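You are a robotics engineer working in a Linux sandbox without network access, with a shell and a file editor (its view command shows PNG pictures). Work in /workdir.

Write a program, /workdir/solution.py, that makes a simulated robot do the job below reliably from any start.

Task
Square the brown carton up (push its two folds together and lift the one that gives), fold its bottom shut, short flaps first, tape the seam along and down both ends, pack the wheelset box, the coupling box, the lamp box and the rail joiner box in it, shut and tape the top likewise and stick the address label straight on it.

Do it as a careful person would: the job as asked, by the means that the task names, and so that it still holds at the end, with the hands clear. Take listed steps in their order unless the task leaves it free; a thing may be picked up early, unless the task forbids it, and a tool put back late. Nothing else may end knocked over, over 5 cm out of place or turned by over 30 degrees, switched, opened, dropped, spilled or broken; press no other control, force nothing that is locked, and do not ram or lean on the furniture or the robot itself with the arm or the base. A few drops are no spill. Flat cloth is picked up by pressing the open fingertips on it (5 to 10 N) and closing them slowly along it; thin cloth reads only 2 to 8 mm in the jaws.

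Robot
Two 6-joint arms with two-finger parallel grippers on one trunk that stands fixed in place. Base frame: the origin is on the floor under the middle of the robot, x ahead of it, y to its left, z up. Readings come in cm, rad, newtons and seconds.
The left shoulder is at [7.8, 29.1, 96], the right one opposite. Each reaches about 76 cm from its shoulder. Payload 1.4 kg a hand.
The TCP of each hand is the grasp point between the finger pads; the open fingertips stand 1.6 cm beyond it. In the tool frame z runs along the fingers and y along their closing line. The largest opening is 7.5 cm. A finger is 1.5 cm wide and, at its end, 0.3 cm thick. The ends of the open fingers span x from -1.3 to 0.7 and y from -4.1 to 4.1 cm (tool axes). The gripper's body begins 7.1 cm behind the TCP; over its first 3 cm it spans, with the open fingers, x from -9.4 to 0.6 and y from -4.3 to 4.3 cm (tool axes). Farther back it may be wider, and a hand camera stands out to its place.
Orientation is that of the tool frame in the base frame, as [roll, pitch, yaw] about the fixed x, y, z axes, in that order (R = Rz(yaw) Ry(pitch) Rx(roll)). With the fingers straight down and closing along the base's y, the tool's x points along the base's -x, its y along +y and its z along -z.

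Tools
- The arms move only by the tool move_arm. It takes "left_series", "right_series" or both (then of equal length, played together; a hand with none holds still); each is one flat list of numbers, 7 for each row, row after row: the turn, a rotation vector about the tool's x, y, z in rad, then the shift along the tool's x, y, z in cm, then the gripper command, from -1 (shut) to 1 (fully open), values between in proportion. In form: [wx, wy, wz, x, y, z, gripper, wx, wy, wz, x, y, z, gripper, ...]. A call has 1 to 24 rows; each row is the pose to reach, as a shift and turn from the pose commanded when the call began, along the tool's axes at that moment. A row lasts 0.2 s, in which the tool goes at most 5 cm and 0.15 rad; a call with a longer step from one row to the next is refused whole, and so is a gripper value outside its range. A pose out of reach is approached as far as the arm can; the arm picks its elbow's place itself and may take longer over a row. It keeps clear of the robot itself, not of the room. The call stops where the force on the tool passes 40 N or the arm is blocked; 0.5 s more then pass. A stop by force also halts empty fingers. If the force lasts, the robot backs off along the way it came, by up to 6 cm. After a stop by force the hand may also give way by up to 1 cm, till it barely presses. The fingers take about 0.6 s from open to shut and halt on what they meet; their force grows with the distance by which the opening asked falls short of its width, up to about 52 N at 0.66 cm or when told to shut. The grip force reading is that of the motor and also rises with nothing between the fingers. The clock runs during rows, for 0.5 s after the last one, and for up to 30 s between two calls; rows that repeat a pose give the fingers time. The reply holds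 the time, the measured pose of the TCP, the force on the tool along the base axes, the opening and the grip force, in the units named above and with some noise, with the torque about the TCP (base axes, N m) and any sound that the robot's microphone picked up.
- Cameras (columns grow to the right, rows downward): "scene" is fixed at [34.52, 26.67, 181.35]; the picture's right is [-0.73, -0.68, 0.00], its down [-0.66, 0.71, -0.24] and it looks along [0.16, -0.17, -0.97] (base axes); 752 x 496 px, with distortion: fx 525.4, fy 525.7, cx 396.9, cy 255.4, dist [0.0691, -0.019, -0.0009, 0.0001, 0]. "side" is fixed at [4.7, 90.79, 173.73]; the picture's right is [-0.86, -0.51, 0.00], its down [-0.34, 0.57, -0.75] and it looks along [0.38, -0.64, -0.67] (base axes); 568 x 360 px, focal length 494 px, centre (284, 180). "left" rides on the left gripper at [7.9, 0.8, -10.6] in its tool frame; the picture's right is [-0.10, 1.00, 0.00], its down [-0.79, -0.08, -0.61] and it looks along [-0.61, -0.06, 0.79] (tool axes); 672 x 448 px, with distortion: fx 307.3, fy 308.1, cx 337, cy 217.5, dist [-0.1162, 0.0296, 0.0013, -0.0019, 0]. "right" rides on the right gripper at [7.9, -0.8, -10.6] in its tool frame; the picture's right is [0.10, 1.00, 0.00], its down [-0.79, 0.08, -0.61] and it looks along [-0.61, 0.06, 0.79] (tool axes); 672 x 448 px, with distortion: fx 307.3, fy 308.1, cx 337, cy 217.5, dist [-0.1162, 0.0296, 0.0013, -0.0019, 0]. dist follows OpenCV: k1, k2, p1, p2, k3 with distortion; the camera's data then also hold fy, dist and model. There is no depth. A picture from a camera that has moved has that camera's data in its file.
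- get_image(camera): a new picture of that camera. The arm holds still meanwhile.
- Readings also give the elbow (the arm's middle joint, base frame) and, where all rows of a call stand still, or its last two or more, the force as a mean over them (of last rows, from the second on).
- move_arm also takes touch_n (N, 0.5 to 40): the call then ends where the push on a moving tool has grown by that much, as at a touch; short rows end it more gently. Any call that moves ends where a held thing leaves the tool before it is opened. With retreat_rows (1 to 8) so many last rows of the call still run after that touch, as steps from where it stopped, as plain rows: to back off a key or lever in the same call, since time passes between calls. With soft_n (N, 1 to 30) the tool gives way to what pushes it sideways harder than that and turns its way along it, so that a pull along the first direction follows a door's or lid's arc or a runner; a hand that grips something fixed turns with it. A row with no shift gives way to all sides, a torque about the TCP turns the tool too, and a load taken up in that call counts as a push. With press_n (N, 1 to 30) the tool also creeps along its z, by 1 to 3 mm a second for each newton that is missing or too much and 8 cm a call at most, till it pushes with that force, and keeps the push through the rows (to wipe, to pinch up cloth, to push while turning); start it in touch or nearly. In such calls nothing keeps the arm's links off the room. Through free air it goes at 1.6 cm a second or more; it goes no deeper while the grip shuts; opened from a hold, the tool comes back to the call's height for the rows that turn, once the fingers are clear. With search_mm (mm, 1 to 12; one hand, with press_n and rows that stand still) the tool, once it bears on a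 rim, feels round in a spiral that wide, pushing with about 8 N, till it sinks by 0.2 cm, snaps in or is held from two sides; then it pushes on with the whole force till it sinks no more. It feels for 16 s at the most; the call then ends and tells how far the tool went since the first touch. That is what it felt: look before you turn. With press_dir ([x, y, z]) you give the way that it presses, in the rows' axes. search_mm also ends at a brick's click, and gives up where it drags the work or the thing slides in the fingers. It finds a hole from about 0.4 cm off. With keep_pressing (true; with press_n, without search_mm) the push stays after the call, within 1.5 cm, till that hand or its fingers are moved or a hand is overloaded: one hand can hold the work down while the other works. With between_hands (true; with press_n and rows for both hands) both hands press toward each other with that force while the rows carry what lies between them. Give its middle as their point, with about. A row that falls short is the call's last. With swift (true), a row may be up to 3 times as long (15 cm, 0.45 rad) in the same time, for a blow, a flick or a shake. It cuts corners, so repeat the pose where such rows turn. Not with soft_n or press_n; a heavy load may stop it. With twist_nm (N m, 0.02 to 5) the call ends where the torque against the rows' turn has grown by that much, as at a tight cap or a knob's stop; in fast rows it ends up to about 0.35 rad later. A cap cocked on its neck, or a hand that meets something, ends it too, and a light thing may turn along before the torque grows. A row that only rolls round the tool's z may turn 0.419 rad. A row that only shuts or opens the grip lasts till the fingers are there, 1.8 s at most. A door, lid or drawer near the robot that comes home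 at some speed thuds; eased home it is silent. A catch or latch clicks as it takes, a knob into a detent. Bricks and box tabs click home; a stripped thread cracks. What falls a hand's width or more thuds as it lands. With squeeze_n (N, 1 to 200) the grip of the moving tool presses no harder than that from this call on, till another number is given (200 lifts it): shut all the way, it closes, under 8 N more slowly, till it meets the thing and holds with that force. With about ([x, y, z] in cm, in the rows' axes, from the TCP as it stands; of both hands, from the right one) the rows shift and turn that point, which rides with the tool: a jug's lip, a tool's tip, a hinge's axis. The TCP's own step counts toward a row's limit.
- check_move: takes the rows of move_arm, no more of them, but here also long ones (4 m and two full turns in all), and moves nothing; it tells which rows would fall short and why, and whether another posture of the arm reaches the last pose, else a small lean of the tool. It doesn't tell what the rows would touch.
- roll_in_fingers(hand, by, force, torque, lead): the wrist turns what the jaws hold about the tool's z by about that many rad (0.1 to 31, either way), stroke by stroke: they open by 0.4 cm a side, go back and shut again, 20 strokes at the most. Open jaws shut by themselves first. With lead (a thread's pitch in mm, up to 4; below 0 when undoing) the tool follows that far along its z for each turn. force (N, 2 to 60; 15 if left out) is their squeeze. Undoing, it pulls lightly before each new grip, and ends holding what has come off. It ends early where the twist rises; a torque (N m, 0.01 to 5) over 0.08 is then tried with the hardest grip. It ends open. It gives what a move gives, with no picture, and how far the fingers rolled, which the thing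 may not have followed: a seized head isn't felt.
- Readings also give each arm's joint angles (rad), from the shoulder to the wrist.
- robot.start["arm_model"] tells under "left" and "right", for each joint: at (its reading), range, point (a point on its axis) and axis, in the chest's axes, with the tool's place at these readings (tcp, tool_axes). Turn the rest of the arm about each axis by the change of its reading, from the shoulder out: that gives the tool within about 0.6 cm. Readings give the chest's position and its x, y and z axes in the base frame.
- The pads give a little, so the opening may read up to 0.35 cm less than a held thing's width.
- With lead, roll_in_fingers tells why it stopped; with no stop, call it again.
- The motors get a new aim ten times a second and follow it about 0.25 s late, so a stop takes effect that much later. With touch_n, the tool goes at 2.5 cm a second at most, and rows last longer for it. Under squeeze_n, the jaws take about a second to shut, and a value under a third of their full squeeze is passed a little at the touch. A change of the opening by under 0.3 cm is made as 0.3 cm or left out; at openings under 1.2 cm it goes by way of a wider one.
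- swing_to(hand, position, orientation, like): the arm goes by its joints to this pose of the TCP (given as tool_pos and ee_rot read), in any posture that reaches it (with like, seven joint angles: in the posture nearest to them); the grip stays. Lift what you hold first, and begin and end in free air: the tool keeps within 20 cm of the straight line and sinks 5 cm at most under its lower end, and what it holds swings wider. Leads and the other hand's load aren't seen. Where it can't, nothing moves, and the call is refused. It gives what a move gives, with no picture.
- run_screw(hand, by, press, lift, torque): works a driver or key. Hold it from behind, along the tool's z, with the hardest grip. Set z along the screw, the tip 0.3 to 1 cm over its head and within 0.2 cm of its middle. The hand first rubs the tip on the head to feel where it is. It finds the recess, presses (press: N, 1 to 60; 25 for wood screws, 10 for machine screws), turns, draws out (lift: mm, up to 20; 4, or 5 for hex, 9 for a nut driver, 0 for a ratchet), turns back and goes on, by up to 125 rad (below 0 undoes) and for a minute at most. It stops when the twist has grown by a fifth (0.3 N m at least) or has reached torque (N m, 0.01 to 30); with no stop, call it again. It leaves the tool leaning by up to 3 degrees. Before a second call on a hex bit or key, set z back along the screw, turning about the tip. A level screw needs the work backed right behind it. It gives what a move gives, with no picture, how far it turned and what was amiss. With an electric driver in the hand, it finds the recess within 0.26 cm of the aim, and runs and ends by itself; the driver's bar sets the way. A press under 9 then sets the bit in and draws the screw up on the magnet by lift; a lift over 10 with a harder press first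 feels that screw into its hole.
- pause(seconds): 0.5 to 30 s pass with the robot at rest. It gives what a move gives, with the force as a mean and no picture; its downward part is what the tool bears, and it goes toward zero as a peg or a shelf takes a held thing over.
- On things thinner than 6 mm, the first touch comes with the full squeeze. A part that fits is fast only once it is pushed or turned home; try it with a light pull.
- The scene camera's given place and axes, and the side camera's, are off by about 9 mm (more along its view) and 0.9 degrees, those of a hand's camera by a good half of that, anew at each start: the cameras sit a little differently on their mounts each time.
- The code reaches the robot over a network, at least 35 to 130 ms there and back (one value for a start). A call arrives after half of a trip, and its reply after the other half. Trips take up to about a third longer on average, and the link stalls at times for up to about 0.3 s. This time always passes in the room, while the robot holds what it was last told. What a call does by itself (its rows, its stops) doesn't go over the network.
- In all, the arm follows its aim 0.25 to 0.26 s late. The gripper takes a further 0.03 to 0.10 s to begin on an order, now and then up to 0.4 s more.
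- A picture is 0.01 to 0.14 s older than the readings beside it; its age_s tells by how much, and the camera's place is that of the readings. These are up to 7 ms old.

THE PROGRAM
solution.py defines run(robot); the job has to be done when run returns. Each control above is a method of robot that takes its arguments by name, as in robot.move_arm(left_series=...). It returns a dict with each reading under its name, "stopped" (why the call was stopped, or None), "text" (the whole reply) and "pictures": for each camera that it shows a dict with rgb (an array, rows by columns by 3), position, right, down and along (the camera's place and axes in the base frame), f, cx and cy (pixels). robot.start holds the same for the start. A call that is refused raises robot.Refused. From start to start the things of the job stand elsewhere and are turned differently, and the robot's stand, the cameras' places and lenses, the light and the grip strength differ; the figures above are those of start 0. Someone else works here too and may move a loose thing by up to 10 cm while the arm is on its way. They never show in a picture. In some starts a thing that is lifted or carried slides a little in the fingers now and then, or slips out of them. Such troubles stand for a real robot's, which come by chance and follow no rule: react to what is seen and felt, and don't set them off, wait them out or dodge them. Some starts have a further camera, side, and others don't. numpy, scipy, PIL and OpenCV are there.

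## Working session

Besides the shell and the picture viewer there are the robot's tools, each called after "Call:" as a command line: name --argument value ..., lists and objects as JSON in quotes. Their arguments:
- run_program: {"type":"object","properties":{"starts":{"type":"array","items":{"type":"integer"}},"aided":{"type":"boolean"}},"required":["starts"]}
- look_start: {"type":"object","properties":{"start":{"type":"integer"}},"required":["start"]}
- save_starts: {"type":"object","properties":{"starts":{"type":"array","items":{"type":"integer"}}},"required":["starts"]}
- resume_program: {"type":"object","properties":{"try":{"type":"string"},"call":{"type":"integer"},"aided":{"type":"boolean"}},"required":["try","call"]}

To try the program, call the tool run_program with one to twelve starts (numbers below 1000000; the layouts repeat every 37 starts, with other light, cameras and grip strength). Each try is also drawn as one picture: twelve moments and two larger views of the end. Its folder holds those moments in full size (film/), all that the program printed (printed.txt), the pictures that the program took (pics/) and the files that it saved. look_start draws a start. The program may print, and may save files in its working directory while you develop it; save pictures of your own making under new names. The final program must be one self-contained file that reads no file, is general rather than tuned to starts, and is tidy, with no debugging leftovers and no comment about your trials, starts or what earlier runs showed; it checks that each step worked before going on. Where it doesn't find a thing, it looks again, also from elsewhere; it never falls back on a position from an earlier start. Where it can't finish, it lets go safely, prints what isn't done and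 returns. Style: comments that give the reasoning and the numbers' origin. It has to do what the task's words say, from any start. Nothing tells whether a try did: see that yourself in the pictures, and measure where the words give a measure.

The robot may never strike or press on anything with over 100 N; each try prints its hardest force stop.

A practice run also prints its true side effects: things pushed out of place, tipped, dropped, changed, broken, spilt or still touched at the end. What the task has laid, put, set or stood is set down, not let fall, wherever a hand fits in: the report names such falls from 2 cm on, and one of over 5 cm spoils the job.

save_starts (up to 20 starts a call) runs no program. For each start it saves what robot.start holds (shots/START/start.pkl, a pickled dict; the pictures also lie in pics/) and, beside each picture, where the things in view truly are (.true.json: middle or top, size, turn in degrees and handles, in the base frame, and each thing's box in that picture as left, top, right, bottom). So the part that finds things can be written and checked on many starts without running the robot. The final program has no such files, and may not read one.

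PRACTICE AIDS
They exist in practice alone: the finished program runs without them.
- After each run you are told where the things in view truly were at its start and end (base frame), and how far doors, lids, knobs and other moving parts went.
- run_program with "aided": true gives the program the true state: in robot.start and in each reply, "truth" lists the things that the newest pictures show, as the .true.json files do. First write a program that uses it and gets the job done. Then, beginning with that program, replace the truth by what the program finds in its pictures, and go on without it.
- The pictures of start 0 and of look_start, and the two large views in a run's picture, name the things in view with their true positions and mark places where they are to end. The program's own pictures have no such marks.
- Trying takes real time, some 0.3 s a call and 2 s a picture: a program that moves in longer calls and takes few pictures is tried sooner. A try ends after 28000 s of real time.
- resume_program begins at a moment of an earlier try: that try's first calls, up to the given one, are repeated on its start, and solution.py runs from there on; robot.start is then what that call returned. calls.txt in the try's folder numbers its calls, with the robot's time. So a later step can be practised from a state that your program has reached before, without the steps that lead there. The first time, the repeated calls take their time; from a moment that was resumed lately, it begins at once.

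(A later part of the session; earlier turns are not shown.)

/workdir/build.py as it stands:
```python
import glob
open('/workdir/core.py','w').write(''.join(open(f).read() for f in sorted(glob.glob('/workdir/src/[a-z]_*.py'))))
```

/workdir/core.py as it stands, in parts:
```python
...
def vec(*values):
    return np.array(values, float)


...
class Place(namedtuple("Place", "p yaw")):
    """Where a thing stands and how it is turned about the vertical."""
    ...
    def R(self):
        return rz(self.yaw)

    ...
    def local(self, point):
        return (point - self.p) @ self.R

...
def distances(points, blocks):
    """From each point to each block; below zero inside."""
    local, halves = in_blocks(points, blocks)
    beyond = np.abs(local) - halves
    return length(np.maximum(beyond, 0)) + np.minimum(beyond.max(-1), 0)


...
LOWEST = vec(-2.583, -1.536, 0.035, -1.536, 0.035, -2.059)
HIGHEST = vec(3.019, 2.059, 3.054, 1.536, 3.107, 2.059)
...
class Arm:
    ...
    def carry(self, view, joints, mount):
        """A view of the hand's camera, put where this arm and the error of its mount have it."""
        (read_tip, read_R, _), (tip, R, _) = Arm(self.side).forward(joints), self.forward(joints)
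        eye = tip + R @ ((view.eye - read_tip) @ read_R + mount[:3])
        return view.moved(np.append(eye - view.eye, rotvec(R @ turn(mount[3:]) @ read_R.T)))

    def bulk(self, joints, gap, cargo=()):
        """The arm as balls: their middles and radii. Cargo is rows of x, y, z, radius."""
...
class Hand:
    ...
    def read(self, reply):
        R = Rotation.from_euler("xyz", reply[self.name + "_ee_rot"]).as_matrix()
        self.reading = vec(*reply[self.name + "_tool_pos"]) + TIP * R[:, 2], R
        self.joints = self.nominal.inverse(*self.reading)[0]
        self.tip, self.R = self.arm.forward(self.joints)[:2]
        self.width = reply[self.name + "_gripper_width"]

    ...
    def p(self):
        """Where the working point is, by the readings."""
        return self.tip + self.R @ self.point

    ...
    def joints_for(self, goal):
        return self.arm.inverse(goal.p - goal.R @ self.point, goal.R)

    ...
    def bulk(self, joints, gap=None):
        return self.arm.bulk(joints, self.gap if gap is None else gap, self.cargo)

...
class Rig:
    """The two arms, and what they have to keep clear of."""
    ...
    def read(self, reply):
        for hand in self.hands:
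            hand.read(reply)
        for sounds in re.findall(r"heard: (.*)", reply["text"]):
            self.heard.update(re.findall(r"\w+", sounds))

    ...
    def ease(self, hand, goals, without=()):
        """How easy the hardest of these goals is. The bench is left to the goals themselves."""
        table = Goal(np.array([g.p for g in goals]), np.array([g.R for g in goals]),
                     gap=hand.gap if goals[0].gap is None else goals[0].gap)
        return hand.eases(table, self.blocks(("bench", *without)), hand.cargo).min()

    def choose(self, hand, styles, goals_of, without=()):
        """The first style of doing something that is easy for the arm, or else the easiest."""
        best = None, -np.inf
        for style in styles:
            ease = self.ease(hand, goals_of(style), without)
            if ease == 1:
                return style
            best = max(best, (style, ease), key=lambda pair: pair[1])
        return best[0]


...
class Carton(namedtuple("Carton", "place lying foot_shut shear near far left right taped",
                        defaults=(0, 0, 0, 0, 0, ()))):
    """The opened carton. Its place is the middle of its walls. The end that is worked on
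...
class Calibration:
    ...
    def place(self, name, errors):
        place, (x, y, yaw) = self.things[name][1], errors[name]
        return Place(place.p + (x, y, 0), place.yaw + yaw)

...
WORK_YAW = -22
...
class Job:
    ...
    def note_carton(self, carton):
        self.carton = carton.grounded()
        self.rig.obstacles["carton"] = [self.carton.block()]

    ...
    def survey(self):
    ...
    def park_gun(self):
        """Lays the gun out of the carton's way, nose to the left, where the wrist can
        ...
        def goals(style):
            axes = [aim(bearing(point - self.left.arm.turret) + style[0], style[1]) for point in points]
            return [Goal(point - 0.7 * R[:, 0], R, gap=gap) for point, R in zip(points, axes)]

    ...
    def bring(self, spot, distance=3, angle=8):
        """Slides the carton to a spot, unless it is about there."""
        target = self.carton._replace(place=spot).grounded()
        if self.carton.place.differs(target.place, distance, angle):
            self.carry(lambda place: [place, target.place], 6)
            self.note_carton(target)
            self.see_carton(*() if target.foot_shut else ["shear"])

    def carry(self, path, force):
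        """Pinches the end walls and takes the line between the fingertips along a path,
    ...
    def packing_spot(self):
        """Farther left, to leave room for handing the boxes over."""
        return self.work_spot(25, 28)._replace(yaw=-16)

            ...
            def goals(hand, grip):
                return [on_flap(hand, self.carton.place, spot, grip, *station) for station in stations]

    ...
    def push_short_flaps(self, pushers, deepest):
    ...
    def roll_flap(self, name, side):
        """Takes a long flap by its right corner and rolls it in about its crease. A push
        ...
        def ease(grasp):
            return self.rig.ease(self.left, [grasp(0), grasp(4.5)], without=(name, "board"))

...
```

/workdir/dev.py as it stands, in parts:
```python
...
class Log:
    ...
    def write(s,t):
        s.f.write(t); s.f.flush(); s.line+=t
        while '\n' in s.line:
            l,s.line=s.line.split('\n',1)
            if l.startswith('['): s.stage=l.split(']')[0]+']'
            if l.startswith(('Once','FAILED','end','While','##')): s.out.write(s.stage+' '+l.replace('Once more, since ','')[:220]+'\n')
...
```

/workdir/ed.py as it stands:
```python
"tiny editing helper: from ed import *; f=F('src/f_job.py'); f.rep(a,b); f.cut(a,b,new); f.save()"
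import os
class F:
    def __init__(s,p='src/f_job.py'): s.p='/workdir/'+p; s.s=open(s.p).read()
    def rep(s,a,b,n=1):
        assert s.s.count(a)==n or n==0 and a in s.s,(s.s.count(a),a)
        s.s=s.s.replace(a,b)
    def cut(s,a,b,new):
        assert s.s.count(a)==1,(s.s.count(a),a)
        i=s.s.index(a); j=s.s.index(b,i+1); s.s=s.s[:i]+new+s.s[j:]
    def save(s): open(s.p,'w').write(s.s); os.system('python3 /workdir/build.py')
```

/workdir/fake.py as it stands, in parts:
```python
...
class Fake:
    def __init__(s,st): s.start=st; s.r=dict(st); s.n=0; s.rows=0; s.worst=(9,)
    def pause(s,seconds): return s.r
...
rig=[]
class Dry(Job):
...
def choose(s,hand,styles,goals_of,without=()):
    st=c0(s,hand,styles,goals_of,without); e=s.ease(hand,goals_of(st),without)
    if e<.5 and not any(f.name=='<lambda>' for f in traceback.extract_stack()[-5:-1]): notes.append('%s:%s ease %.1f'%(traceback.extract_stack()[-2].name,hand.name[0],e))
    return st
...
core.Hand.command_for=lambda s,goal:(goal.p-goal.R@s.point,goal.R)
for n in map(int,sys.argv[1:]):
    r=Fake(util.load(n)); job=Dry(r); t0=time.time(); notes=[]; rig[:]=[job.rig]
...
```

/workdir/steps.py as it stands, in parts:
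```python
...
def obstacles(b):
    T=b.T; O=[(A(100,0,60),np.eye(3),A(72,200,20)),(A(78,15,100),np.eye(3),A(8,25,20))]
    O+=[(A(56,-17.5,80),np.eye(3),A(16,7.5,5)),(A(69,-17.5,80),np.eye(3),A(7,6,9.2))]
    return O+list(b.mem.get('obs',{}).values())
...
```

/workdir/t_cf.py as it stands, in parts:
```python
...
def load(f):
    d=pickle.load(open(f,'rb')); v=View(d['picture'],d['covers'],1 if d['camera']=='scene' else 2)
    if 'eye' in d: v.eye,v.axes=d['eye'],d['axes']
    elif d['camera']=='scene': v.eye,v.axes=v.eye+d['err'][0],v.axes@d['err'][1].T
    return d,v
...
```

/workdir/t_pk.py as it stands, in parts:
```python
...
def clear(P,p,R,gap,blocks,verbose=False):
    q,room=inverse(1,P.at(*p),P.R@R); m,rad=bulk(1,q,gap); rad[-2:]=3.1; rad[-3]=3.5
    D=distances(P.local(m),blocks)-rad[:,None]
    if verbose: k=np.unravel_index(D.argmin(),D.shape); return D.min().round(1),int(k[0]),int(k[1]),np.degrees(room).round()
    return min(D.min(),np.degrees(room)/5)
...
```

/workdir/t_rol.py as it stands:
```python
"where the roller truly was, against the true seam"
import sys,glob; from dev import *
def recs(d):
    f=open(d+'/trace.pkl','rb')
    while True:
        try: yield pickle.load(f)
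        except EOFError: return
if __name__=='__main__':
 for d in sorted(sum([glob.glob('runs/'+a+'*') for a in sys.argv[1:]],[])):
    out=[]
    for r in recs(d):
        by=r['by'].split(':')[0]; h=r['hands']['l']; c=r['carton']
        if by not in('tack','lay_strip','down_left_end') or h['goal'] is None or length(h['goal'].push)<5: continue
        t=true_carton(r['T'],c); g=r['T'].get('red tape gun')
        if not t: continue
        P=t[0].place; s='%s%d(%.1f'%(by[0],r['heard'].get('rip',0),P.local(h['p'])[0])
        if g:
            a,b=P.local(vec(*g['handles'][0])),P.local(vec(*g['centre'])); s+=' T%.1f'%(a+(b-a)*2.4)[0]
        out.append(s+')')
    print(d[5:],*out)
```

View /workdir/v/m.png

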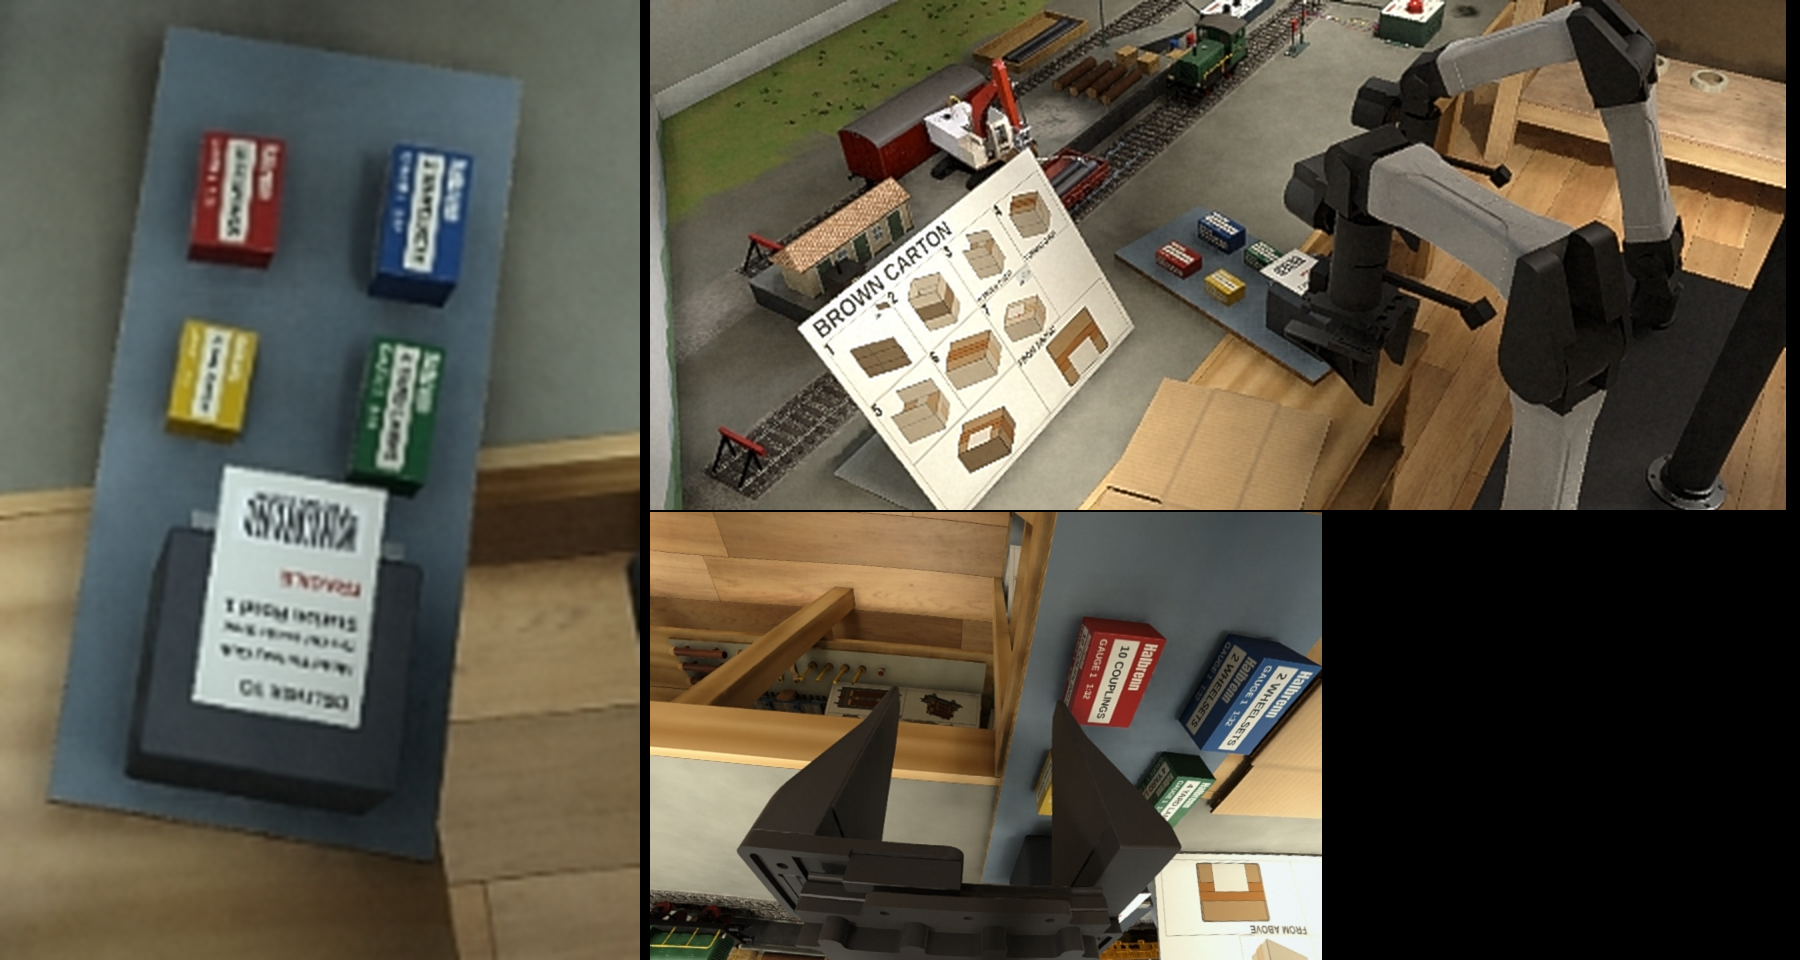

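```bash
cd /workdir && python3 - <<'E'
from ed import *
f=F('fake.py')
f.rep("""notes.append('%s:%s ease %.1f'%(traceback.extract_stack()[-2].name,hand.name[0],e))""","""notes.append('%s:%s ease %.1f(%s)'%(traceback.extract_stack()[-2].name,hand.name[0],e,why(s,hand,goals_of(st),without)))""")
f.rep("def choose(","""def why(s,hand,goals,without):
    out=[]
    for i,g in enumerate(goals):
        q,m=hand.joints_for(g); k=np.minimum(q-LOWEST,HIGHEST-q); out.append((np.degrees(m)/8,'%d:'%i+('D' if k.min()>m+1e-6 else 'J%d'%(k.argmin()+1))))
        mid,rad=hand.arm.bulk(q,hand.gap if goals[0].gap is None else goals[0].gap,hand.cargo)
        for n,b in s.obstacles.items():
            if n not in('bench',*without): d=(distances(mid,b)-rad[:,None]).min(1); out.append((d.min()/1.5,'%d:%s#%d'%(i,n[:6],d.argmin()-len(d))))
    return min(out)[1]
def choose(""")
f.save()
E
cat > t_rev.py <<'E'
import sys; a=sys.argv[1:]; sys.argv=sys.argv[:1]
import fake; from fake import *
import core
dy=float(a[0])
def work_spot(self, least_y=14, from_board=16.5):
    return Place(vec(np.clip(self.front + 10, 45, 48), max(least_y, self.board_edge + from_board, self.places['label'].p[1]+dy-(3 if from_board==13.5 else 0)), 0), WORK_YAW)
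core.Job.work_spot=work_spot
core.Job.pack=lambda s,n:s.bring(s.packing_spot())
core.Job.stick_label=lambda s:None
fake.main(a[1:])
E
python3 - <<'E'
from ed import *
f=F('/workdir/fake.py')
s=open('/workdir/fake.py').read()
i=s.index("for n in map(int,sys.argv[1:]):")
body=s[i:].replace("for n in map(int,sys.argv[1:]):","for n in map(int,args):")
s=s[:i]+"def main(args):\n  global job,notes\n"+''.join('  '+l+'\n' for l in body.splitlines())+"if __name__=='__main__': main(sys.argv[1:])\n"
open('/workdir/fake.py','w').write(s)
E
(python3 t_rev.py 30 3 9 & python3 t_rev.py 34 3 9; wait) 2>&1 | tail
```

```text
Traceback (most recent call last):
  File "/workdir/t_rev.py", line 10, in <module>
    fake.main(a[1:])
    ^^^^^^^^^
AttributeError: module 'fake' has no attribute 'main'
Traceback (most recent call last):
  File "/workdir/t_rev.py", line 10, in <module>
    fake.main(a[1:])
    ^^^^^^^^^
AttributeError: module 'fake' has no attribute 'main'Traceback (most recent call last):
  File "<stdin>", line 2, in <module>
  File "/workdir/ed.py", line 4, in __init__
    def __init__(s,p='src/f_job.py'): s.p='/workdir/'+p; s.s=open(s.p).read()
                                                             ~~~~^^^^^
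FileNotFoundError: [Errno 2] No such file or directory: '/workdir//workdir/fake.py'
```

```bash
cd /workdir && python3 - <<'E'
s=open('/workdir/fake.py').read()
i=s.index("for n in map(int,sys.argv[1:]):")
body=s[i:].replace("for n in map(int,sys.argv[1:]):","for n in map(int,args):")
s=s[:i]+"def main(args):\n  global job,notes\n"+''.join('  '+l+'\n' for l in body.splitlines())+"if __name__=='__main__': main(sys.argv[1:])\n"
open('/workdir/fake.py','w').write(s)
E
(python3 t_rev.py 30 3 9 & python3 t_rev.py 34 3 9; wait) 2>&1 | tail
```

```text
3 calls 196 rows 2312 45s easiest:l ease 0.0(0:trunk#-35) easiest:r ease -1.2(2:D) easiest:r ease -1.5(2:D) easiest:r ease -1.1(0:J4) [3](-0.21, 'r', 'D', 'grip') push_short_flaps:r ease 0.2(3:D) roll_flap:l ease 0.2(1:J4) roll_flap:l ease 0.2(1:J4) carry:l ease 0.4(0:gun#-44) push_short_flaps:l ease -1.7(0:J4) FAIL fold the short flaps of the top: there is no way for the left hand to [50. 40. 94.] and the right hand to [40. 14. 87.] ['fold_short_flaps2136', 'push_short_flaps2174', 'approach39']
3 calls 287 rows 3348 54s easiest:l ease 0.0(0:trunk#-35) easiest:r ease -1.0(0:trunk#-31) easiest:r ease 0.3(2:D) easiest:r ease 0.1(2:D) carry:l ease 0.4(0:gun#-44) carry:r ease 0.3(2:label#-55) roll_flap:r ease 0.4(2:label#-30) roll_flap:r ease -0.4(2:label#-3) lay_strip:r ease -0.9(1:label#-31)
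9 calls 269 rows 3095 44s carry:l ease 0.4(1:gun#-50) carry:r ease -0.2(3:label#-42) roll_flap:r ease 0.2(1:label#-30)
9 calls 270 rows 3116 43s carry:l ease 0.4(1:gun#-50) carry:r ease -0.9(3:label#-42) roll_flap:r ease -0.2(1:label#-30) roll_flap:r ease -0.4(2:label#-3) lay_strip:r ease -0.6(0:label#-29)
```

```bash
cd /workdir && cat > t_map.py <<'E'
import sys; a=sys.argv[1:]
import fake; from fake import *
import core
class Done(Exception): pass
n=int(a[0]); r=Fake(util.load(n)); job=Dry(r); fake.job=job; fake.notes=[]; rig[:]=[job.rig]
job.survey(); job.park_gun(); del job.rig.obstacles['flat carton']
print('front',job.front,'edge',job.board_edge,'label',job.places['label'],'park',job.gun_park)
rec=[]
def choose(s,hand,styles,goals_of,without=()):
    st=c0(s,hand,styles,goals_of,without); rec.append((s.ease(hand,goals_of(st),without),hand.name[0]+why(s,hand,goals_of(st),without))); return st
Rig.choose=choose
def stop(*a): raise Done
job.approach=stop; job.bring=lambda *a:None
def ev(f,spot,shut):
    rec.clear(); job.note_carton(Carton(spot,False,shut))
    try: f()
    except Done: pass
    return min(rec)
steps=dict(short=lambda:job.push_short_flaps(job.rig.hands,134),far=lambda:job.roll_flap('far',1),near=lambda:job.roll_flap('near',-1),tack=job.tack,strip=job.lay_strip,carry=lambda:job.carry(lambda p:[p,p],6))
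for x in eval(a[1]):
  for y in eval(a[2]):
    for yaw in eval(a[3]):
        spot=Place(vec(x,y,0),yaw)
        out=[(k,min(ev(f,spot,False),ev(f,spot,True))) for k,f in steps.items()]
        print(x,y,yaw,'%.1f'%min(e for k,(e,w) in out),*['%s %.1f %s'%(k,e,w) for k,(e,w) in out if e<.6])
E
(python3 t_map.py 3 43,45,47,49 21,24,27 -16,-22,-28 > d0.txt & python3 t_map.py 9 43,45,47,49 17,20,23 -16,-22,-28 > d1.txt; wait); cat d0.txt d1.txt
```

```text
Traceback (most recent call last):
  File "/workdir/t_map.py", line 6, in <module>
    job.survey(); job.park_gun(); del job.rig.obstacles['flat carton']
    ~~~~~~~~~~^^
  File "/workdir/core.py", line 1552, in survey
    self.rest()
    ~~~~~~~~~^^
  File "/workdir/core.py", line 1447, in rest
    self.rig.travel(goals)
    ~~~~~~~~~~~~~~~^^^^^^^
  File "/workdir/core.py", line 547, in travel
    if not self.try_travel(goals):
           ~~~~~~~~~~~~~~~^^^^^^^
  File "/workdir/core.py", line 557, in try_travel
    self.send({hand: rows})
    ~~~~~~~~~^^^^^^^^^^^^^^
  File "/workdir/core.py", line 466, in send
    reply = self.robot.move_arm(**series, **options)
  File "/workdir/fake.py", line 21, in move_arm
    if 'trunk' in rig[0].obstacles: s.body=min(s.body,(round(float((distances(mid,rig[0].obstacles['trunk'])-rad[:,None]).min()),1),h[0],who))
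                                               ^^^^^^
AttributeError: 'Fake' object has no attribute 'body'
Traceback (most recent call last):
  File "/workdir/t_map.py", line 6, in <module>
    job.survey(); job.park_gun(); del job.rig.obstacles['flat carton']
    ~~~~~~~~~~^^
  File "/workdir/core.py", line 1552, in survey
    self.rest()
    ~~~~~~~~~^^
  File "/workdir/core.py", line 1447, in rest
    self.rig.travel(goals)
    ~~~~~~~~~~~~~~~^^^^^^^
  File "/workdir/core.py", line 547, in travel
    if not self.try_travel(goals):
           ~~~~~~~~~~~~~~~^^^^^^^
  File "/workdir/core.py", line 557, in try_travel
    self.send({hand: rows})
    ~~~~~~~~~^^^^^^^^^^^^^^
  File "/workdir/core.py", line 466, in send
    reply = self.robot.move_arm(**series, **options)
  File "/workdir/fake.py", line 21, in move_arm
    if 'trunk' in rig[0].obstacles: s.body=min(s.body,(round(float((distances(mid,rig[0].obstacles['trunk'])-rad[:,None]).min()),1),h[0],who))
                                               ^^^^^^
AttributeError: 'Fake' object has no attribute 'body'
```

```bash
cd /workdir && sed -i 's/s.rows=0; s.worst=(9,)/s.rows=0; s.worst=s.body=s.arms=(9,)/' fake.py && (python3 t_map.py 3 43,45,47,49 21,24,27 -16,-22,-28 > d0.txt & python3 t_map.py 9 43,45,47,49 17,20,23 -16,-22,-28 > d1.txt; wait); cat d0.txt d1.txt
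```

```text
front 35.07000344017483 edge 4.768157766118007 label Place(p=array([49.5, -7.3, 88.9]), yaw=np.float64(164.96391968005588)) park Place(p=array([42.6, 57.8, 80. ]), yaw=108)
43 21 -16 -1.5 far -0.2 r2:label#-30 near -0.4 r2:label#-3 strip -1.5 r0:label#-31 carry 0.2 r0:label#-61
43 21 -22 -1.5 short -0.5 l0:J4 near -0.3 r2:label#-3 strip -1.5 r0:label#-31
43 21 -28 -3.5 short -3.5 l0:J4 near 0.2 r2:label#-41 strip -0.4 r0:label#-35
43 24 -16 -0.4 short -0.1 l0:J4 far 0.3 r2:label#-30 near -0.4 r2:label#-3 strip -0.1 r0:label#-33 carry 0.4 r0:label#-56
43 24 -22 -2.2 short -2.2 l0:J4 near 0.1 r2:label#-3 strip -0.3 r0:label#-33
43 24 -28 -4.0 short -4.0 l0:J4 far 0.0 l2:J4 near 0.0 l2:J4 strip 0.1 r0:label#-35
43 27 -16 -1.5 short -1.5 l0:J4 near 0.4 r2:label#-3
43 27 -22 -3.9 short -3.9 l0:J4 far 0.4 l2:J4 near 0.4 l2:J4
43 27 -28 -4.4 short -4.4 l0:J4 far -1.0 l2:J4 near -1.0 l2:J4
45 21 -16 -1.7 far -1.1 r2:label#-30 near -0.4 r2:label#-3 strip -1.7 r0:label#-29 carry -0.9 r0:label#-42
45 21 -22 -1.5 short -1.0 l0:J4 far 0.1 r2:label#-30 near -0.4 r2:label#-3 strip -1.5 r0:label#-31 carry 0.0 r0:label#-61
45 21 -28 -3.2 short -3.2 l0:J4 far 0.5 l1:J4 near 0.0 r2:label#-3 strip -1.4 r1:label#-31
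45 24 -16 -0.4 short -0.2 l0:J4 far -0.2 r1:label#-30 near -0.4 r2:label#-3 strip -0.1 r1:label#-29 carry -0.4 r0:label#-42
45 24 -22 -3.1 short -3.1 l0:J4 near -0.4 r2:label#-3 strip -0.3 r0:label#-31 carry 0.5 r1:label#-55
45 24 -28 -3.7 short -3.7 l0:J4 far -0.2 l2:J4 near -0.2 l2:J4 strip -0.4 r0:label#-31
45 27 -16 -2.1 short -2.1 l0:J4 far 0.2 r1:label#-30 near 0.5 r2:label#-4 tack 0.6 r0:D carry 0.2 r1:label#-42
45 27 -22 -3.6 short -3.6 l0:J4 far 0.1 l1:J4 near 0.1 l1:J4
45 27 -28 -4.1 short -4.1 l0:J4 far -1.3 l2:J4 near -1.3 l2:J4 carry 0.1 l1:D
47 21 -16 -1.7 far -1.1 r2:label#-30 near -0.4 r2:label#-3 tack 0.5 r1:label#-32 strip -1.7 r0:label#-29 carry -1.5 r0:label#-42
47 21 -22 -2.2 short -2.2 l0:J4 far -1.1 r2:label#-30 near -0.4 r2:label#-3 strip -1.5 r0:label#-31 carry -0.9 r0:label#-42
47 21 -28 -2.9 short -2.9 l0:J4 far 0.0 l1:J4 near -0.4 r2:label#-3 strip -1.5 r0:label#-31 carry 0.2 r0:label#-61
47 24 -16 -1.1 short -0.6 l0:J4 far -0.8 r2:label#-29 near -0.3 r2:label#-3 strip 0.2 r1:D carry -1.1 r1:label#-42
47 24 -22 -2.8 short -2.8 l0:J4 far 0.1 r2:label#-30 near -0.4 r2:label#-3 strip -0.3 r0:label#-29 carry -0.4 r0:label#-42
47 24 -28 -3.5 short -3.5 l0:D far -0.7 l1:J4 near -0.7 l1:J4 strip -0.3 r1:label#-31 carry 0.5 l1:D
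47 27 -16 -2.6 short -2.6 l0:J4 far -0.2 r1:label#-30 near 0.5 r2:label#-4 tack -0.1 r0:D strip 0.2 r1:D carry -0.4 r1:label#-41
47 27 -22 -3.3 short -3.3 l0:J4 far -0.3 l1:J4 near -0.3 l1:J4 tack 0.4 r0:D carry 0.4 l1:D
47 27 -28 -4.4 short -4.4 l0:D far -1.9 l2:J4 near -1.9 l2:J4 carry -0.8 l1:D
49 21 -16 -1.7 short -0.0 r3:D far -1.1 r2:label#-30 near -0.4 r2:label#-3 strip -1.4 r0:label#-29 carry -1.7 r1:label#-48
49 21 -22 -1.9 short -1.9 l0:J4 far -1.1 r2:label#-30 near -0.4 r2:label#-3 strip -1.9 r0:label#-29 carry -1.5 r0:label#-42
49 21 -28 -3.4 short -3.4 l0:D far -0.8 r2:label#-30 near -0.7 l1:J4 strip -1.5 r0:label#-31 carry -1.0 r0:label#-42
49 24 -16 -1.7 short -1.7 l0:J4 far -0.8 r2:label#-29 near -0.1 r2:label#-3 tack 0.2 r0:D strip 0.1 r1:D carry -0.7 r1:label#-42
49 24 -22 -2.6 short -2.6 l0:D far -0.5 r2:label#-29 near -0.4 r2:label#-3 strip 0.0 r0:label#-29 carry -0.9 r1:label#-42
49 24 -28 -4.3 short -4.3 l0:D far -1.5 l1:J4 near -1.5 l1:J4 strip -0.1 r1:label#-29 carry -0.3 l1:D
49 27 -16 -2.4 short -2.4 r3:D far -0.2 r1:label#-30 near 0.5 l1:J4 tack -0.8 r0:D strip -0.7 r1:D carry -0.4 r1:label#-41
49 27 -22 -3.6 short -3.6 l0:D far -0.8 l1:J4 near -0.8 l1:J4 tack -0.3 r0:D carry -0.4 l1:D
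49 27 -28 -5.2 short -5.2 l0:D far -3.2 l2:J4 near -3.2 l2:J4 tack 0.0 r0:D carry -1.6 l1:D
front 33.682603297595435 edge -5.005156668816273 label Place(p=array([ 46.6, -16.3,  88.9]), yaw=np.float64(167.792598724505)) park Place(p=array([42.7, 52.6, 80. ]), yaw=103)
43 17 -16 -0.5 far -0.2 r1:label#-30 near 0.4 r2:label#-3 carry -0.5 r1:label#-41
43 17 -22 0.1 near 0.1 r2:label#-3 carry 0.4 r1:label#-55
43 17 -28 -0.7 short -0.7 l0:J4 near 0.1 r2:label#-3
43 20 -16 -0.2 far -0.2 r1:label#-30
43 20 -22 -0.1 short -0.1 l0:J4 near 0.6 r2:label#-4
43 20 -28 -2.6 short -2.6 l0:J4
43 23 -16 0.4 short 0.4 l0:J4
43 23 -22 -1.6 short -1.6 l0:J4
43 23 -28 -3.8 short -3.8 l0:J4 far 0.4 l2:J4 near 0.4 l2:J4
45 17 -16 -0.5 far -0.2 r1:label#-30 near 0.5 r2:label#-9 carry -0.5 r1:label#-41
45 17 -22 -0.5 far 0.1 r1:label#-30 near 0.2 r2:label#-3 carry -0.5 r1:label#-41
45 17 -28 -1.7 short -1.7 l0:J4 near 0.0 r2:label#-3
45 20 -16 -0.0 far -0.0 r1:label#-30
45 20 -22 -0.4 short -0.4 l0:J4 far 0.6 r1:label#-30 near 0.5 r2:label#-4
45 20 -28 -3.0 short -3.0 l0:J4 near 0.6 r2:label#-4
45 23 -16 0.2 short 0.2 l0:J4
45 23 -22 -2.9 short -2.9 l0:J4
45 23 -28 -3.5 short -3.5 l0:J4 far 0.0 l1:J4 near 0.0 l1:J4
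47 17 -16 -0.5 far -0.2 r1:label#-30 near 0.5 r2:label#-9 carry -0.5 r1:label#-41
47 17 -22 -0.5 short 0.4 l0:D far -0.2 r1:label#-30 near 0.4 r2:label#-3 carry -0.5 r1:label#-41
47 17 -28 -2.1 short -2.1 l0:J4 near 0.2 r2:label#-3 carry -0.2 r1:label#-42
47 20 -16 0.3 far 0.3 r1:label#-30
47 20 -22 -1.3 short -1.3 l0:J4 far 0.2 r1:label#-30 near 0.6 r2:label#-4
47 20 -28 -2.7 short -2.7 l0:J4 far 0.2 l1:J4 near 0.2 l1:J4
47 23 -16 -0.1 short -0.1 r3:D
47 23 -22 -2.6 short -2.6 l0:J4
47 23 -28 -3.2 short -3.2 l0:J4 far -0.5 l1:J4 near -0.5 l1:J4
49 17 -16 -0.5 far -0.2 r1:label#-30 near 0.6 r2:label#-9 carry -0.5 r1:label#-41
49 17 -22 -0.5 short -0.4 l0:D far -0.2 r1:label#-30 near 0.5 r2:label#-9 carry -0.5 r1:label#-41
49 17 -28 -2.3 short -2.3 l0:D far -0.2 r1:label#-30 near 0.3 l1:J4 carry -0.5 r1:label#-41
49 20 -16 0.4 short 0.4 r3:D far 0.6 r1:label#-30
49 20 -22 -1.7 short -1.7 l0:J4 far 0.5 r1:label#-30
49 20 -28 -3.1 short -3.1 l0:D far -0.4 l1:J4 near -0.4 l1:J4
49 23 -16 -0.8 short -0.8 r3:D tack 0.5 r0:D strip 0.4 r1:D
49 23 -22 -2.3 short -2.3 l0:D far 0.3 l1:J4 near 0.3 l1:J4
49 23 -28 -4.0 short -4.0 l0:D far -1.2 l1:J4 near -1.2 l1:J4 carry 0.2 l1:D
```

```bash
cd /workdir && ls runs | tail -30 | tr '\n' ' '; ls runs/093_start38 runs/083_start30 | head -40; python3 - <<'E'
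import pickle,glob,numpy as np
from t_rol import recs
for d in sorted(glob.glob('runs/08[23]_*')):
    try: R=recs(d)
    except Exception as e: continue
    T={}
    for r in R: T.update(r['T'])
    l=T.get('address label'); c=R[-1]['carton']
    if l and c and 'stick' in ' '.join(r['by'] for r in R[-5:]): print(d,np.round(c.place.local(np.array(l['centre'])),1),'yaw',round((l['yaw']-c.place.yaw+45)%90-45,1),'tilt',l['tilt'])
E
```

```text
083_start10 083_start14 083_start16 083_start19 083_start21 083_start24 083_start25 083_start30 084_start0 084_start11 084_start13 084_start15 084_start17 084_start18 084_start2 084_start23 084_start26 084_start4 084_start6 084_start8 085_start8 086_start2 087_start4 088_start4 089_start15 090_start17 091_start18 092_start17 093_start38 093_start42 runs/083_start30:
calls.txt
film
film.png
log.txt
look_003.pkl
look_006.pkl
look_009.pkl
look_012.pkl
look_015.pkl
look_016.pkl
look_019.pkl
look_020.pkl
look_023.pkl
look_024.pkl
look_027.pkl
look_028.pkl
look_033.pkl
look_042.pkl
look_046.pkl
look_049.pkl
look_076.pkl
look_080.pkl
look_096.pkl
look_100.pkl
look_106.pkl
look_109.pkl
look_115.pkl
look_118.pkl
look_125.pkl
look_129.pkl
look_141.pkl
look_144.pkl
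look_159.pkl
look_161.pkl
look_172.pkl
look_175.pkl
look_180.pkl
look_182.pkl
look_201.pklTraceback (most recent call last):
  File "<stdin>", line 8, in <module>
TypeError: 'generator' object is not subscriptable
```

```bash
cd /workdir && sed -n 1,287p src/d_vision.py
```

```text
# ---------------------------------------------------------------------------------------
# Seeing: a thing is found by laying its outline and colours over the picture
# ---------------------------------------------------------------------------------------

# Hue (degrees) of each colour, and how far it may stray under a colour cast.
HUES = {"red": (0, 16), "orange": (31, 12), "yellow": (50, 14), "green": (140, 45),
        "blue": (218, 22)}
DIRECTIONS = 12   # edges are sorted into so many directions


class Shape:
    """What a thing looks like in its own axes: solid blocks, edges and coloured spots."""

    def __init__(self):
        self.blocks, self.points, self.tangents, self.spots = [], [], [], {}

    def edge(self, start, end, spacing=0.7):
        count = int(length(end - start) / spacing) + 1
        shares = (np.arange(count)[:, None] + 0.5) / count
        self.points.append(start + (end - start) * shares)
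        self.tangents.append(np.tile((end - start) / length(end - start), (count, 1)))

    def outline(self, corners, spacing=0.7):
        for start, end in zip(corners, np.roll(corners, 1, axis=0)):
            self.edge(start, end, spacing)

    def ring(self, middle, radius):
        self.outline([middle + radius * vec(cos(a), sin(a), 0) for a in range(0, 360, 12)])

    def sheet(self, corner, a, b, open_start=False, open_end=False):
        """A rectangle of card that spans a and b from its corner. An end that runs on into
        the next sheet is open: it shows no edge."""
        self.edge(corner, corner + b)
        self.edge(corner + a, corner + a + b)
        for start, is_open in ((corner, open_start), (corner + b, open_end)):
            if not is_open:
                self.edge(start, start + a)
        u, v = a / length(a), b / length(b)
        self.blocks.append(Block(corner + (a + b) / 2, np.column_stack([u, v, np.cross(u, v)]),
                                 vec(length(a), length(b), 0.03) / 2))

    def cuboid(self, middle, size, spacing=0.7):
        half = vec(*size) / 2
        top = middle + half * np.array([(1, 1, 1), (1, -1, 1), (-1, -1, 1), (-1, 1, 1)])
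        self.outline(top, spacing)
        self.outline(top - Z * size[2], spacing)
        for corner in top:
            self.edge(corner, corner - Z * size[2], spacing)
        self.blocks.append(Block(vec(*middle), LEVEL, half))

    def paint(self, colour, xs, ys, zs):
        grid = np.stack(np.meshgrid(xs, ys, zs), -1).reshape(-1, 3)
        self.spots[colour] = np.vstack([self.spots.get(colour, grid[:0]), grid])


def hidden(points, eye, blocks, slack=0.25):
    """Which points have a block between them and the eye, not counting one they lie on."""
    if not blocks:
        return np.zeros(len(points), bool)
    start, halves = in_blocks(points, blocks)
    ray = in_blocks(eye, blocks)[0] - start
    distance = length(ray)
    ray /= distance[..., None]
    ray[np.abs(ray) < 1e-6] = 1e-6
    a, b = (-halves - start) / ray, (halves - start) / ray
    enters, leaves = np.minimum(a, b).max(-1), np.maximum(a, b).min(-1)
    return ((leaves > np.maximum(enters, slack)) & (leaves < distance)).any(-1)


class View:
    """One picture, freed of distortion, with maps of its edges and colours."""

    def __init__(self, picture, covers=(), shrink=1):
        self.eye = vec(*picture["position"])
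        self.axes = np.array([picture[name] for name in ("right", "down", "along")], float)
        self.focal = vec(picture["f"], picture.get("fy", picture["f"])) / shrink
        self.centre = (vec(picture["cx"], picture["cy"]) + 0.5) / shrink - 0.5
        self.covers = list(covers)
        lens = np.vstack([np.column_stack([np.diag(self.focal), self.centre]), Z])
        distortion = vec(*picture.get("dist", [0] * 5))
        rgb = cv2.resize(picture["rgb"], None, fx=1 / shrink, fy=1 / shrink, interpolation=cv2.INTER_AREA)
        filled = cv2.undistort(np.ones(rgb.shape[:2], np.float32), lens, distortion)
        self.filled = cv2.erode(filled, np.ones((7, 7)), borderValue=0)
        self.rgb = rgb = cv2.undistort(rgb, lens, distortion)
        self.hue, self.saturation, self.value = cv2.split(
            cv2.cvtColor(cv2.GaussianBlur(rgb, (0, 0), 0.8).astype(np.float32) / 255,
                         cv2.COLOR_RGB2HSV))

        # Logarithms make an edge as strong in shadow as in light. Card on wood differs
        # more in tint than in brightness, so the two tints count double.
        red, green, blue = cv2.split(np.log(rgb.astype(np.float32) + 15))
        layers = [cv2.GaussianBlur(layer, (0, 0), blur) for layer, blur in (
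            ((red + green + blue) / 3, 0.7), (2 * (red - green), 1.2), (2 * (green - blue), 1.2))]
        slopes = np.array([np.gradient(layer) for layer in layers])
        across = [np.sqrt(((slopes[:, 0] * float(cos(a)) - slopes[:, 1] * float(sin(a))) ** 2).sum(0))
                  for a in np.arange(DIRECTIONS) * 180 / DIRECTIONS]
        # An edge changes the picture across itself but not along itself. A step of 2 % a
        # pixel counts half, so that faint card edges weigh nearly as much as black on white.
        excess = [np.maximum(across[k] - across[k - DIRECTIONS // 2], 0) for k in range(DIRECTIONS)]
        self.edges = np.array([cv2.GaussianBlur(e / (e + 0.02), (0, 0), 0.7) for e in excess])
        # Where the edges lie amid others, as in print, a match says little.
        self.edges -= np.array([cv2.blur(e, (11, 11)) for e in self.edges]) * 0.5
        # A cut edge shows its flutes, a pattern that changes the picture in every direction.
        busy = np.min([cv2.GaussianBlur(slope, (0, 0), 1.3) for slope in across], 0)
        busy = np.maximum(busy - 1.2 * np.median(busy), 0)
        self.colours = {"flutes": busy / (busy + 0.015)}

    def moved(self, error):
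        """The same picture from a camera that is shifted and turned by these six numbers."""
        view = copy.copy(self)
        view.eye, view.axes = self.eye + error[:3], self.axes @ turn(error[3:]).T
        return view

    def colour(self, name):
        """From 0 to 1: how well each pixel has this colour."""
        if name not in self.colours:
            saturation, value = self.saturation, self.value
            if name == "white":
                match = np.clip((0.35 - saturation) * 6, 0, 1) * np.clip((value - 0.4) * 5, 0, 1)
            elif name == "dark":
                match = np.clip((0.45 - value) * 5, 0, 1) * np.clip((0.6 - saturation) * 5, 0, 1)
            elif name == "card":
                match = (np.abs(self.hue - 31) < 16) * np.clip(saturation * 8 - 1.6, 0, 1)
            elif name == "slot":   # a thin line that is darker than both its sides
                depth = cv2.morphologyEx(np.log(value + 0.05), cv2.MORPH_BLACKHAT, np.ones((7, 7)))
                match = np.clip(cv2.dilate(depth, np.ones((3, 3))) * 6 - 0.3, 0, 1)
            elif name == "tape":   # of the wood's hue, but stronger
                match = (np.abs(self.hue - 31) < 14) * np.clip(saturation * 7 - 3.8, 0, 1)
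            elif name == "steel":
                match = np.clip((0.25 - saturation) * 8, 0, 1)
            elif name == "slate":
                match = (np.abs(self.hue - 205) < 45) * np.clip(saturation * 8, 0, 1)
            else:
                hue, stray = HUES[name]
                match = (np.exp(-(fold_angle(self.hue - hue) / stray) ** 2)
                         * np.clip(saturation / 0.7, 0, 1))
            self.colours[name] = match.astype(np.float32)
        return self.colours[name]

    def odds(self, name):
        """What each pixel says for a thing of this colour. Where it may be covered, a pixel
        says nothing against it."""
        if (name, "odds") not in self.colours:
            rows, columns = self.filled.shape
            grid = np.stack(np.meshgrid(np.arange(2, columns, 4), np.arange(2, rows, 4)), -1)
            covered = hidden(self.eye + 150 * self.rays(grid.reshape(-1, 2)), self.eye, self.covers)
            covered = cv2.resize(covered.reshape(grid.shape[:2]).astype(np.float32), (columns, rows))
            self.colours[name, "odds"] = np.maximum(self.colour(name) - 0.35, covered - 1) * self.filled
        return self.colours[name, "odds"]

    def rays(self, pixels):
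        return np.column_stack([(pixels - self.centre) / self.focal, np.ones(len(pixels))]) @ self.axes

    def pixels(self, points):
        local = (points - self.eye) @ self.axes.T
        return local[..., :2] / np.maximum(local[..., 2:], 1) * self.focal + self.centre

    def traces(self, points, ahead):
        """For bits of edge from points to ahead: their pixels, normals and directions."""
        uv = self.pixels(points)
        run = self.pixels(ahead) - uv
        angle = np.arctan2(run[..., 1], run[..., 0])
        return (uv, np.stack([-np.sin(angle), np.cos(angle)], -1),
                np.round(angle / np.pi * DIRECTIONS).astype(int) % DIRECTIONS)

    def shows(self, points):
        inside = sample(self.filled[None], self.pixels(points), 0) > 0.9
        return inside & ~hidden(points, self.eye, self.covers)

    def readings(self, shape, places, spread=0):
        """What the maps show on the shape's edges, and then on its spots of each colour, at
        each of the places (rows of x, y, z, yaw); with each, which points are in view.

        What is hidden is worked out at the first place, so the others must lie near it.
        With a spread, an edge may be that many pixels off.
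        """
        c, s = cos(places[:, 3:]), sin(places[:, 3:])
        eye = Place(places[0, :3], places[0, 3]).local(self.eye)

        def placed(points):
            x, y, z = points.T
            return np.stack([c * x - s * y, s * x + c * y, z + 0 * c], -1) + places[:, None, :3]

        points, tangents = np.vstack(shape.points), np.vstack(shape.tangents)
        keep = ~hidden(points, eye, shape.blocks)
        points, ahead = placed(points[keep]), placed(points[keep] + tangents[keep] * 0.3)
        uv, _, direction = self.traces(points, ahead)
        yield sample(self.spread(spread), uv, direction), self.shows(points[0])
        for name, spots in shape.spots.items():
            spots = placed(spots[~hidden(spots, eye, shape.blocks)])
            yield sample(self.colour(name)[None], self.pixels(spots), 0), self.shows(spots[0])

    def match(self, shape, places, spread=0):
        """How well the shape fits at each of the places. What is covered counts a little
        against a place, or a sliver would fit best."""
        edges, *tints = [(values * clear).sum(-1) / (clear.sum() + 0.15 * (~clear).sum() + 1e-6)
                         for values, clear in self.readings(shape, places, spread)]
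        return edges + 0.5 * sum(tints) / max(len(tints), 1)

    def evidence(self, shape, place):
        """For choosing between shapes. It is summed, not averaged: each edge or spot that
        is there counts for a shape, and each that is missing counts against it."""
        edges, *tints = self.readings(shape, np.array([[*place.p, place.yaw]]))
        return (edges[0][0] - 0.15) @ edges[1] + sum(2 * (values[0] - 0.4) @ clear for values, clear in tints)

    def spread(self, reach):
        if reach not in self.colours:
            patch = np.ones((2 * reach + 1,) * 2, np.uint8)
            self.colours[reach] = np.array([cv2.dilate(e, patch) for e in self.edges])
        return self.colours[reach]

    def polish(self, shape, place, step=0.5):
        """Climbs from a place to the best fit nearby; gives that place and its score."""
        radius = length(np.vstack(shape.points)[:, :2]).mean()
        moves = np.array([(x, y, 0, np.degrees(a / radius))
                          for x in (0, -1, 1) for y in (0, -1, 1) for a in (0, -1, 1)])
        best = np.append(place.p, place.yaw)
        while step > 0.04:
            scores = self.match(shape, best + moves * step)
            best = best + moves[scores.argmax()] * step
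            step *= 0.5 if scores.argmax() == 0 else 0.9
        return Place(best[:3], best[3]), scores.max()

    def find(self, shape, guess, reach, swing):
        """The best fit within reach (cm in x and y) and swing (degrees) of a guess."""
        radius = length(np.vstack(shape.points)[:, :2]).mean()
        # A grid whose nearest node is at most three pixels off, tile by tile.
        step = 5 * length(guess.p - self.eye) / self.focal[0]
        yaws = guess.yaw + both_ways(swing, np.degrees(step / radius))
        tile = np.stack(np.meshgrid(*[both_ways(3 * step, step)] * 2, [0]), -1).reshape(-1, 3)
        leads, reach = [], np.broadcast_to(reach, 2) + step / 2
        for x in both_ways(reach[0] + 3 * step, 7 * step):
            for y in both_ways(reach[1] + 3 * step, 7 * step):
                nodes = [node for node in tile + (x, y, 0) if (np.abs(node[:2]) < reach + 1e-3).all()]
                for sector in np.array_split(np.sort(yaws), int(swing / 20) + 1):
                    sector = sector[np.argsort(np.abs(sector - sector.mean()))]
                    places = np.array([(*guess.p + node, yaw) for yaw in sector for node in nodes])
                    scores = self.match(shape, places, spread=2)
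                    leads.append((scores.max(), places[scores.argmax()]))
        leads.sort(key=lambda lead: -lead[0])
        fits = [self.polish(shape, Place(row[:3], row[3]), step / 2) for _, row in leads[:5]]
        return max(fits, key=lambda fit: fit[1])

    def confirms(self, shape, place, enough, within):
        """Whether the thing is still at its place, and fits nowhere near much better."""
        near, score = self.polish(shape, place)
        best, best_score = self.find(shape, place, 12, 5)
        return (score > enough and length(near.p - place.p) < within
                and (length(best.p - place.p) < within or best_score < 1.15 * score))


def both_ways(reach, step):
    """0, then steps to either side as far as reach."""
    count = int(reach / step + 1e-6)
    return np.array(sorted(range(-count, count + 1), key=abs)) * step


def sample(maps, uv, layer):
    """Values of the maps between their pixels."""
    uv = np.clip(uv, 0, vec(*maps.shape[:0:-1]) - 1.001)
    (u, v), (s, t) = np.moveaxis(uv.astype(int), -1, 0), np.moveaxis(uv % 1, -1, 0)
    return ((maps[layer, v, u] * (1 - s) + maps[layer, v, u + 1] * s) * (1 - t)
            + (maps[layer, v + 1, u] * (1 - s) + maps[layer, v + 1, u + 1] * s) * t)


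def box_shape(name, size):
    """A small box about the middle of its foot. White print covers the middle of its top."""
    colour, (long, wide, high) = BOXES[name][0], size
    shape = Shape()
    shape.cuboid(Z * high / 2, (long, wide, high), spacing=0.4)
    along, across = np.linspace(-0.43, 0.43, 7) * long, np.linspace(-0.4, 0.4, 5) * wide
    shape.paint(colour, along, across[[0, -1]], high)
    shape.paint(colour, along[[0, -1]], across, high)
    return shape


def board_shape():
    shape = Shape()
    x, y = BOARD[0] / 2, BOARD[1] / 2
    shape.outline([vec(x, y, 0), vec(x, -y, 0), vec(-x, -y, 0), vec(-x, y, 0)], spacing=1.5)
    shape.paint("slate", np.linspace(1 - x, x - 1, 15), (1 - y, y - 1), 0)
    shape.paint("slate", (1 - x, x - 1), np.linspace(1 - y, y - 1, 7), 0)
    return shape
```

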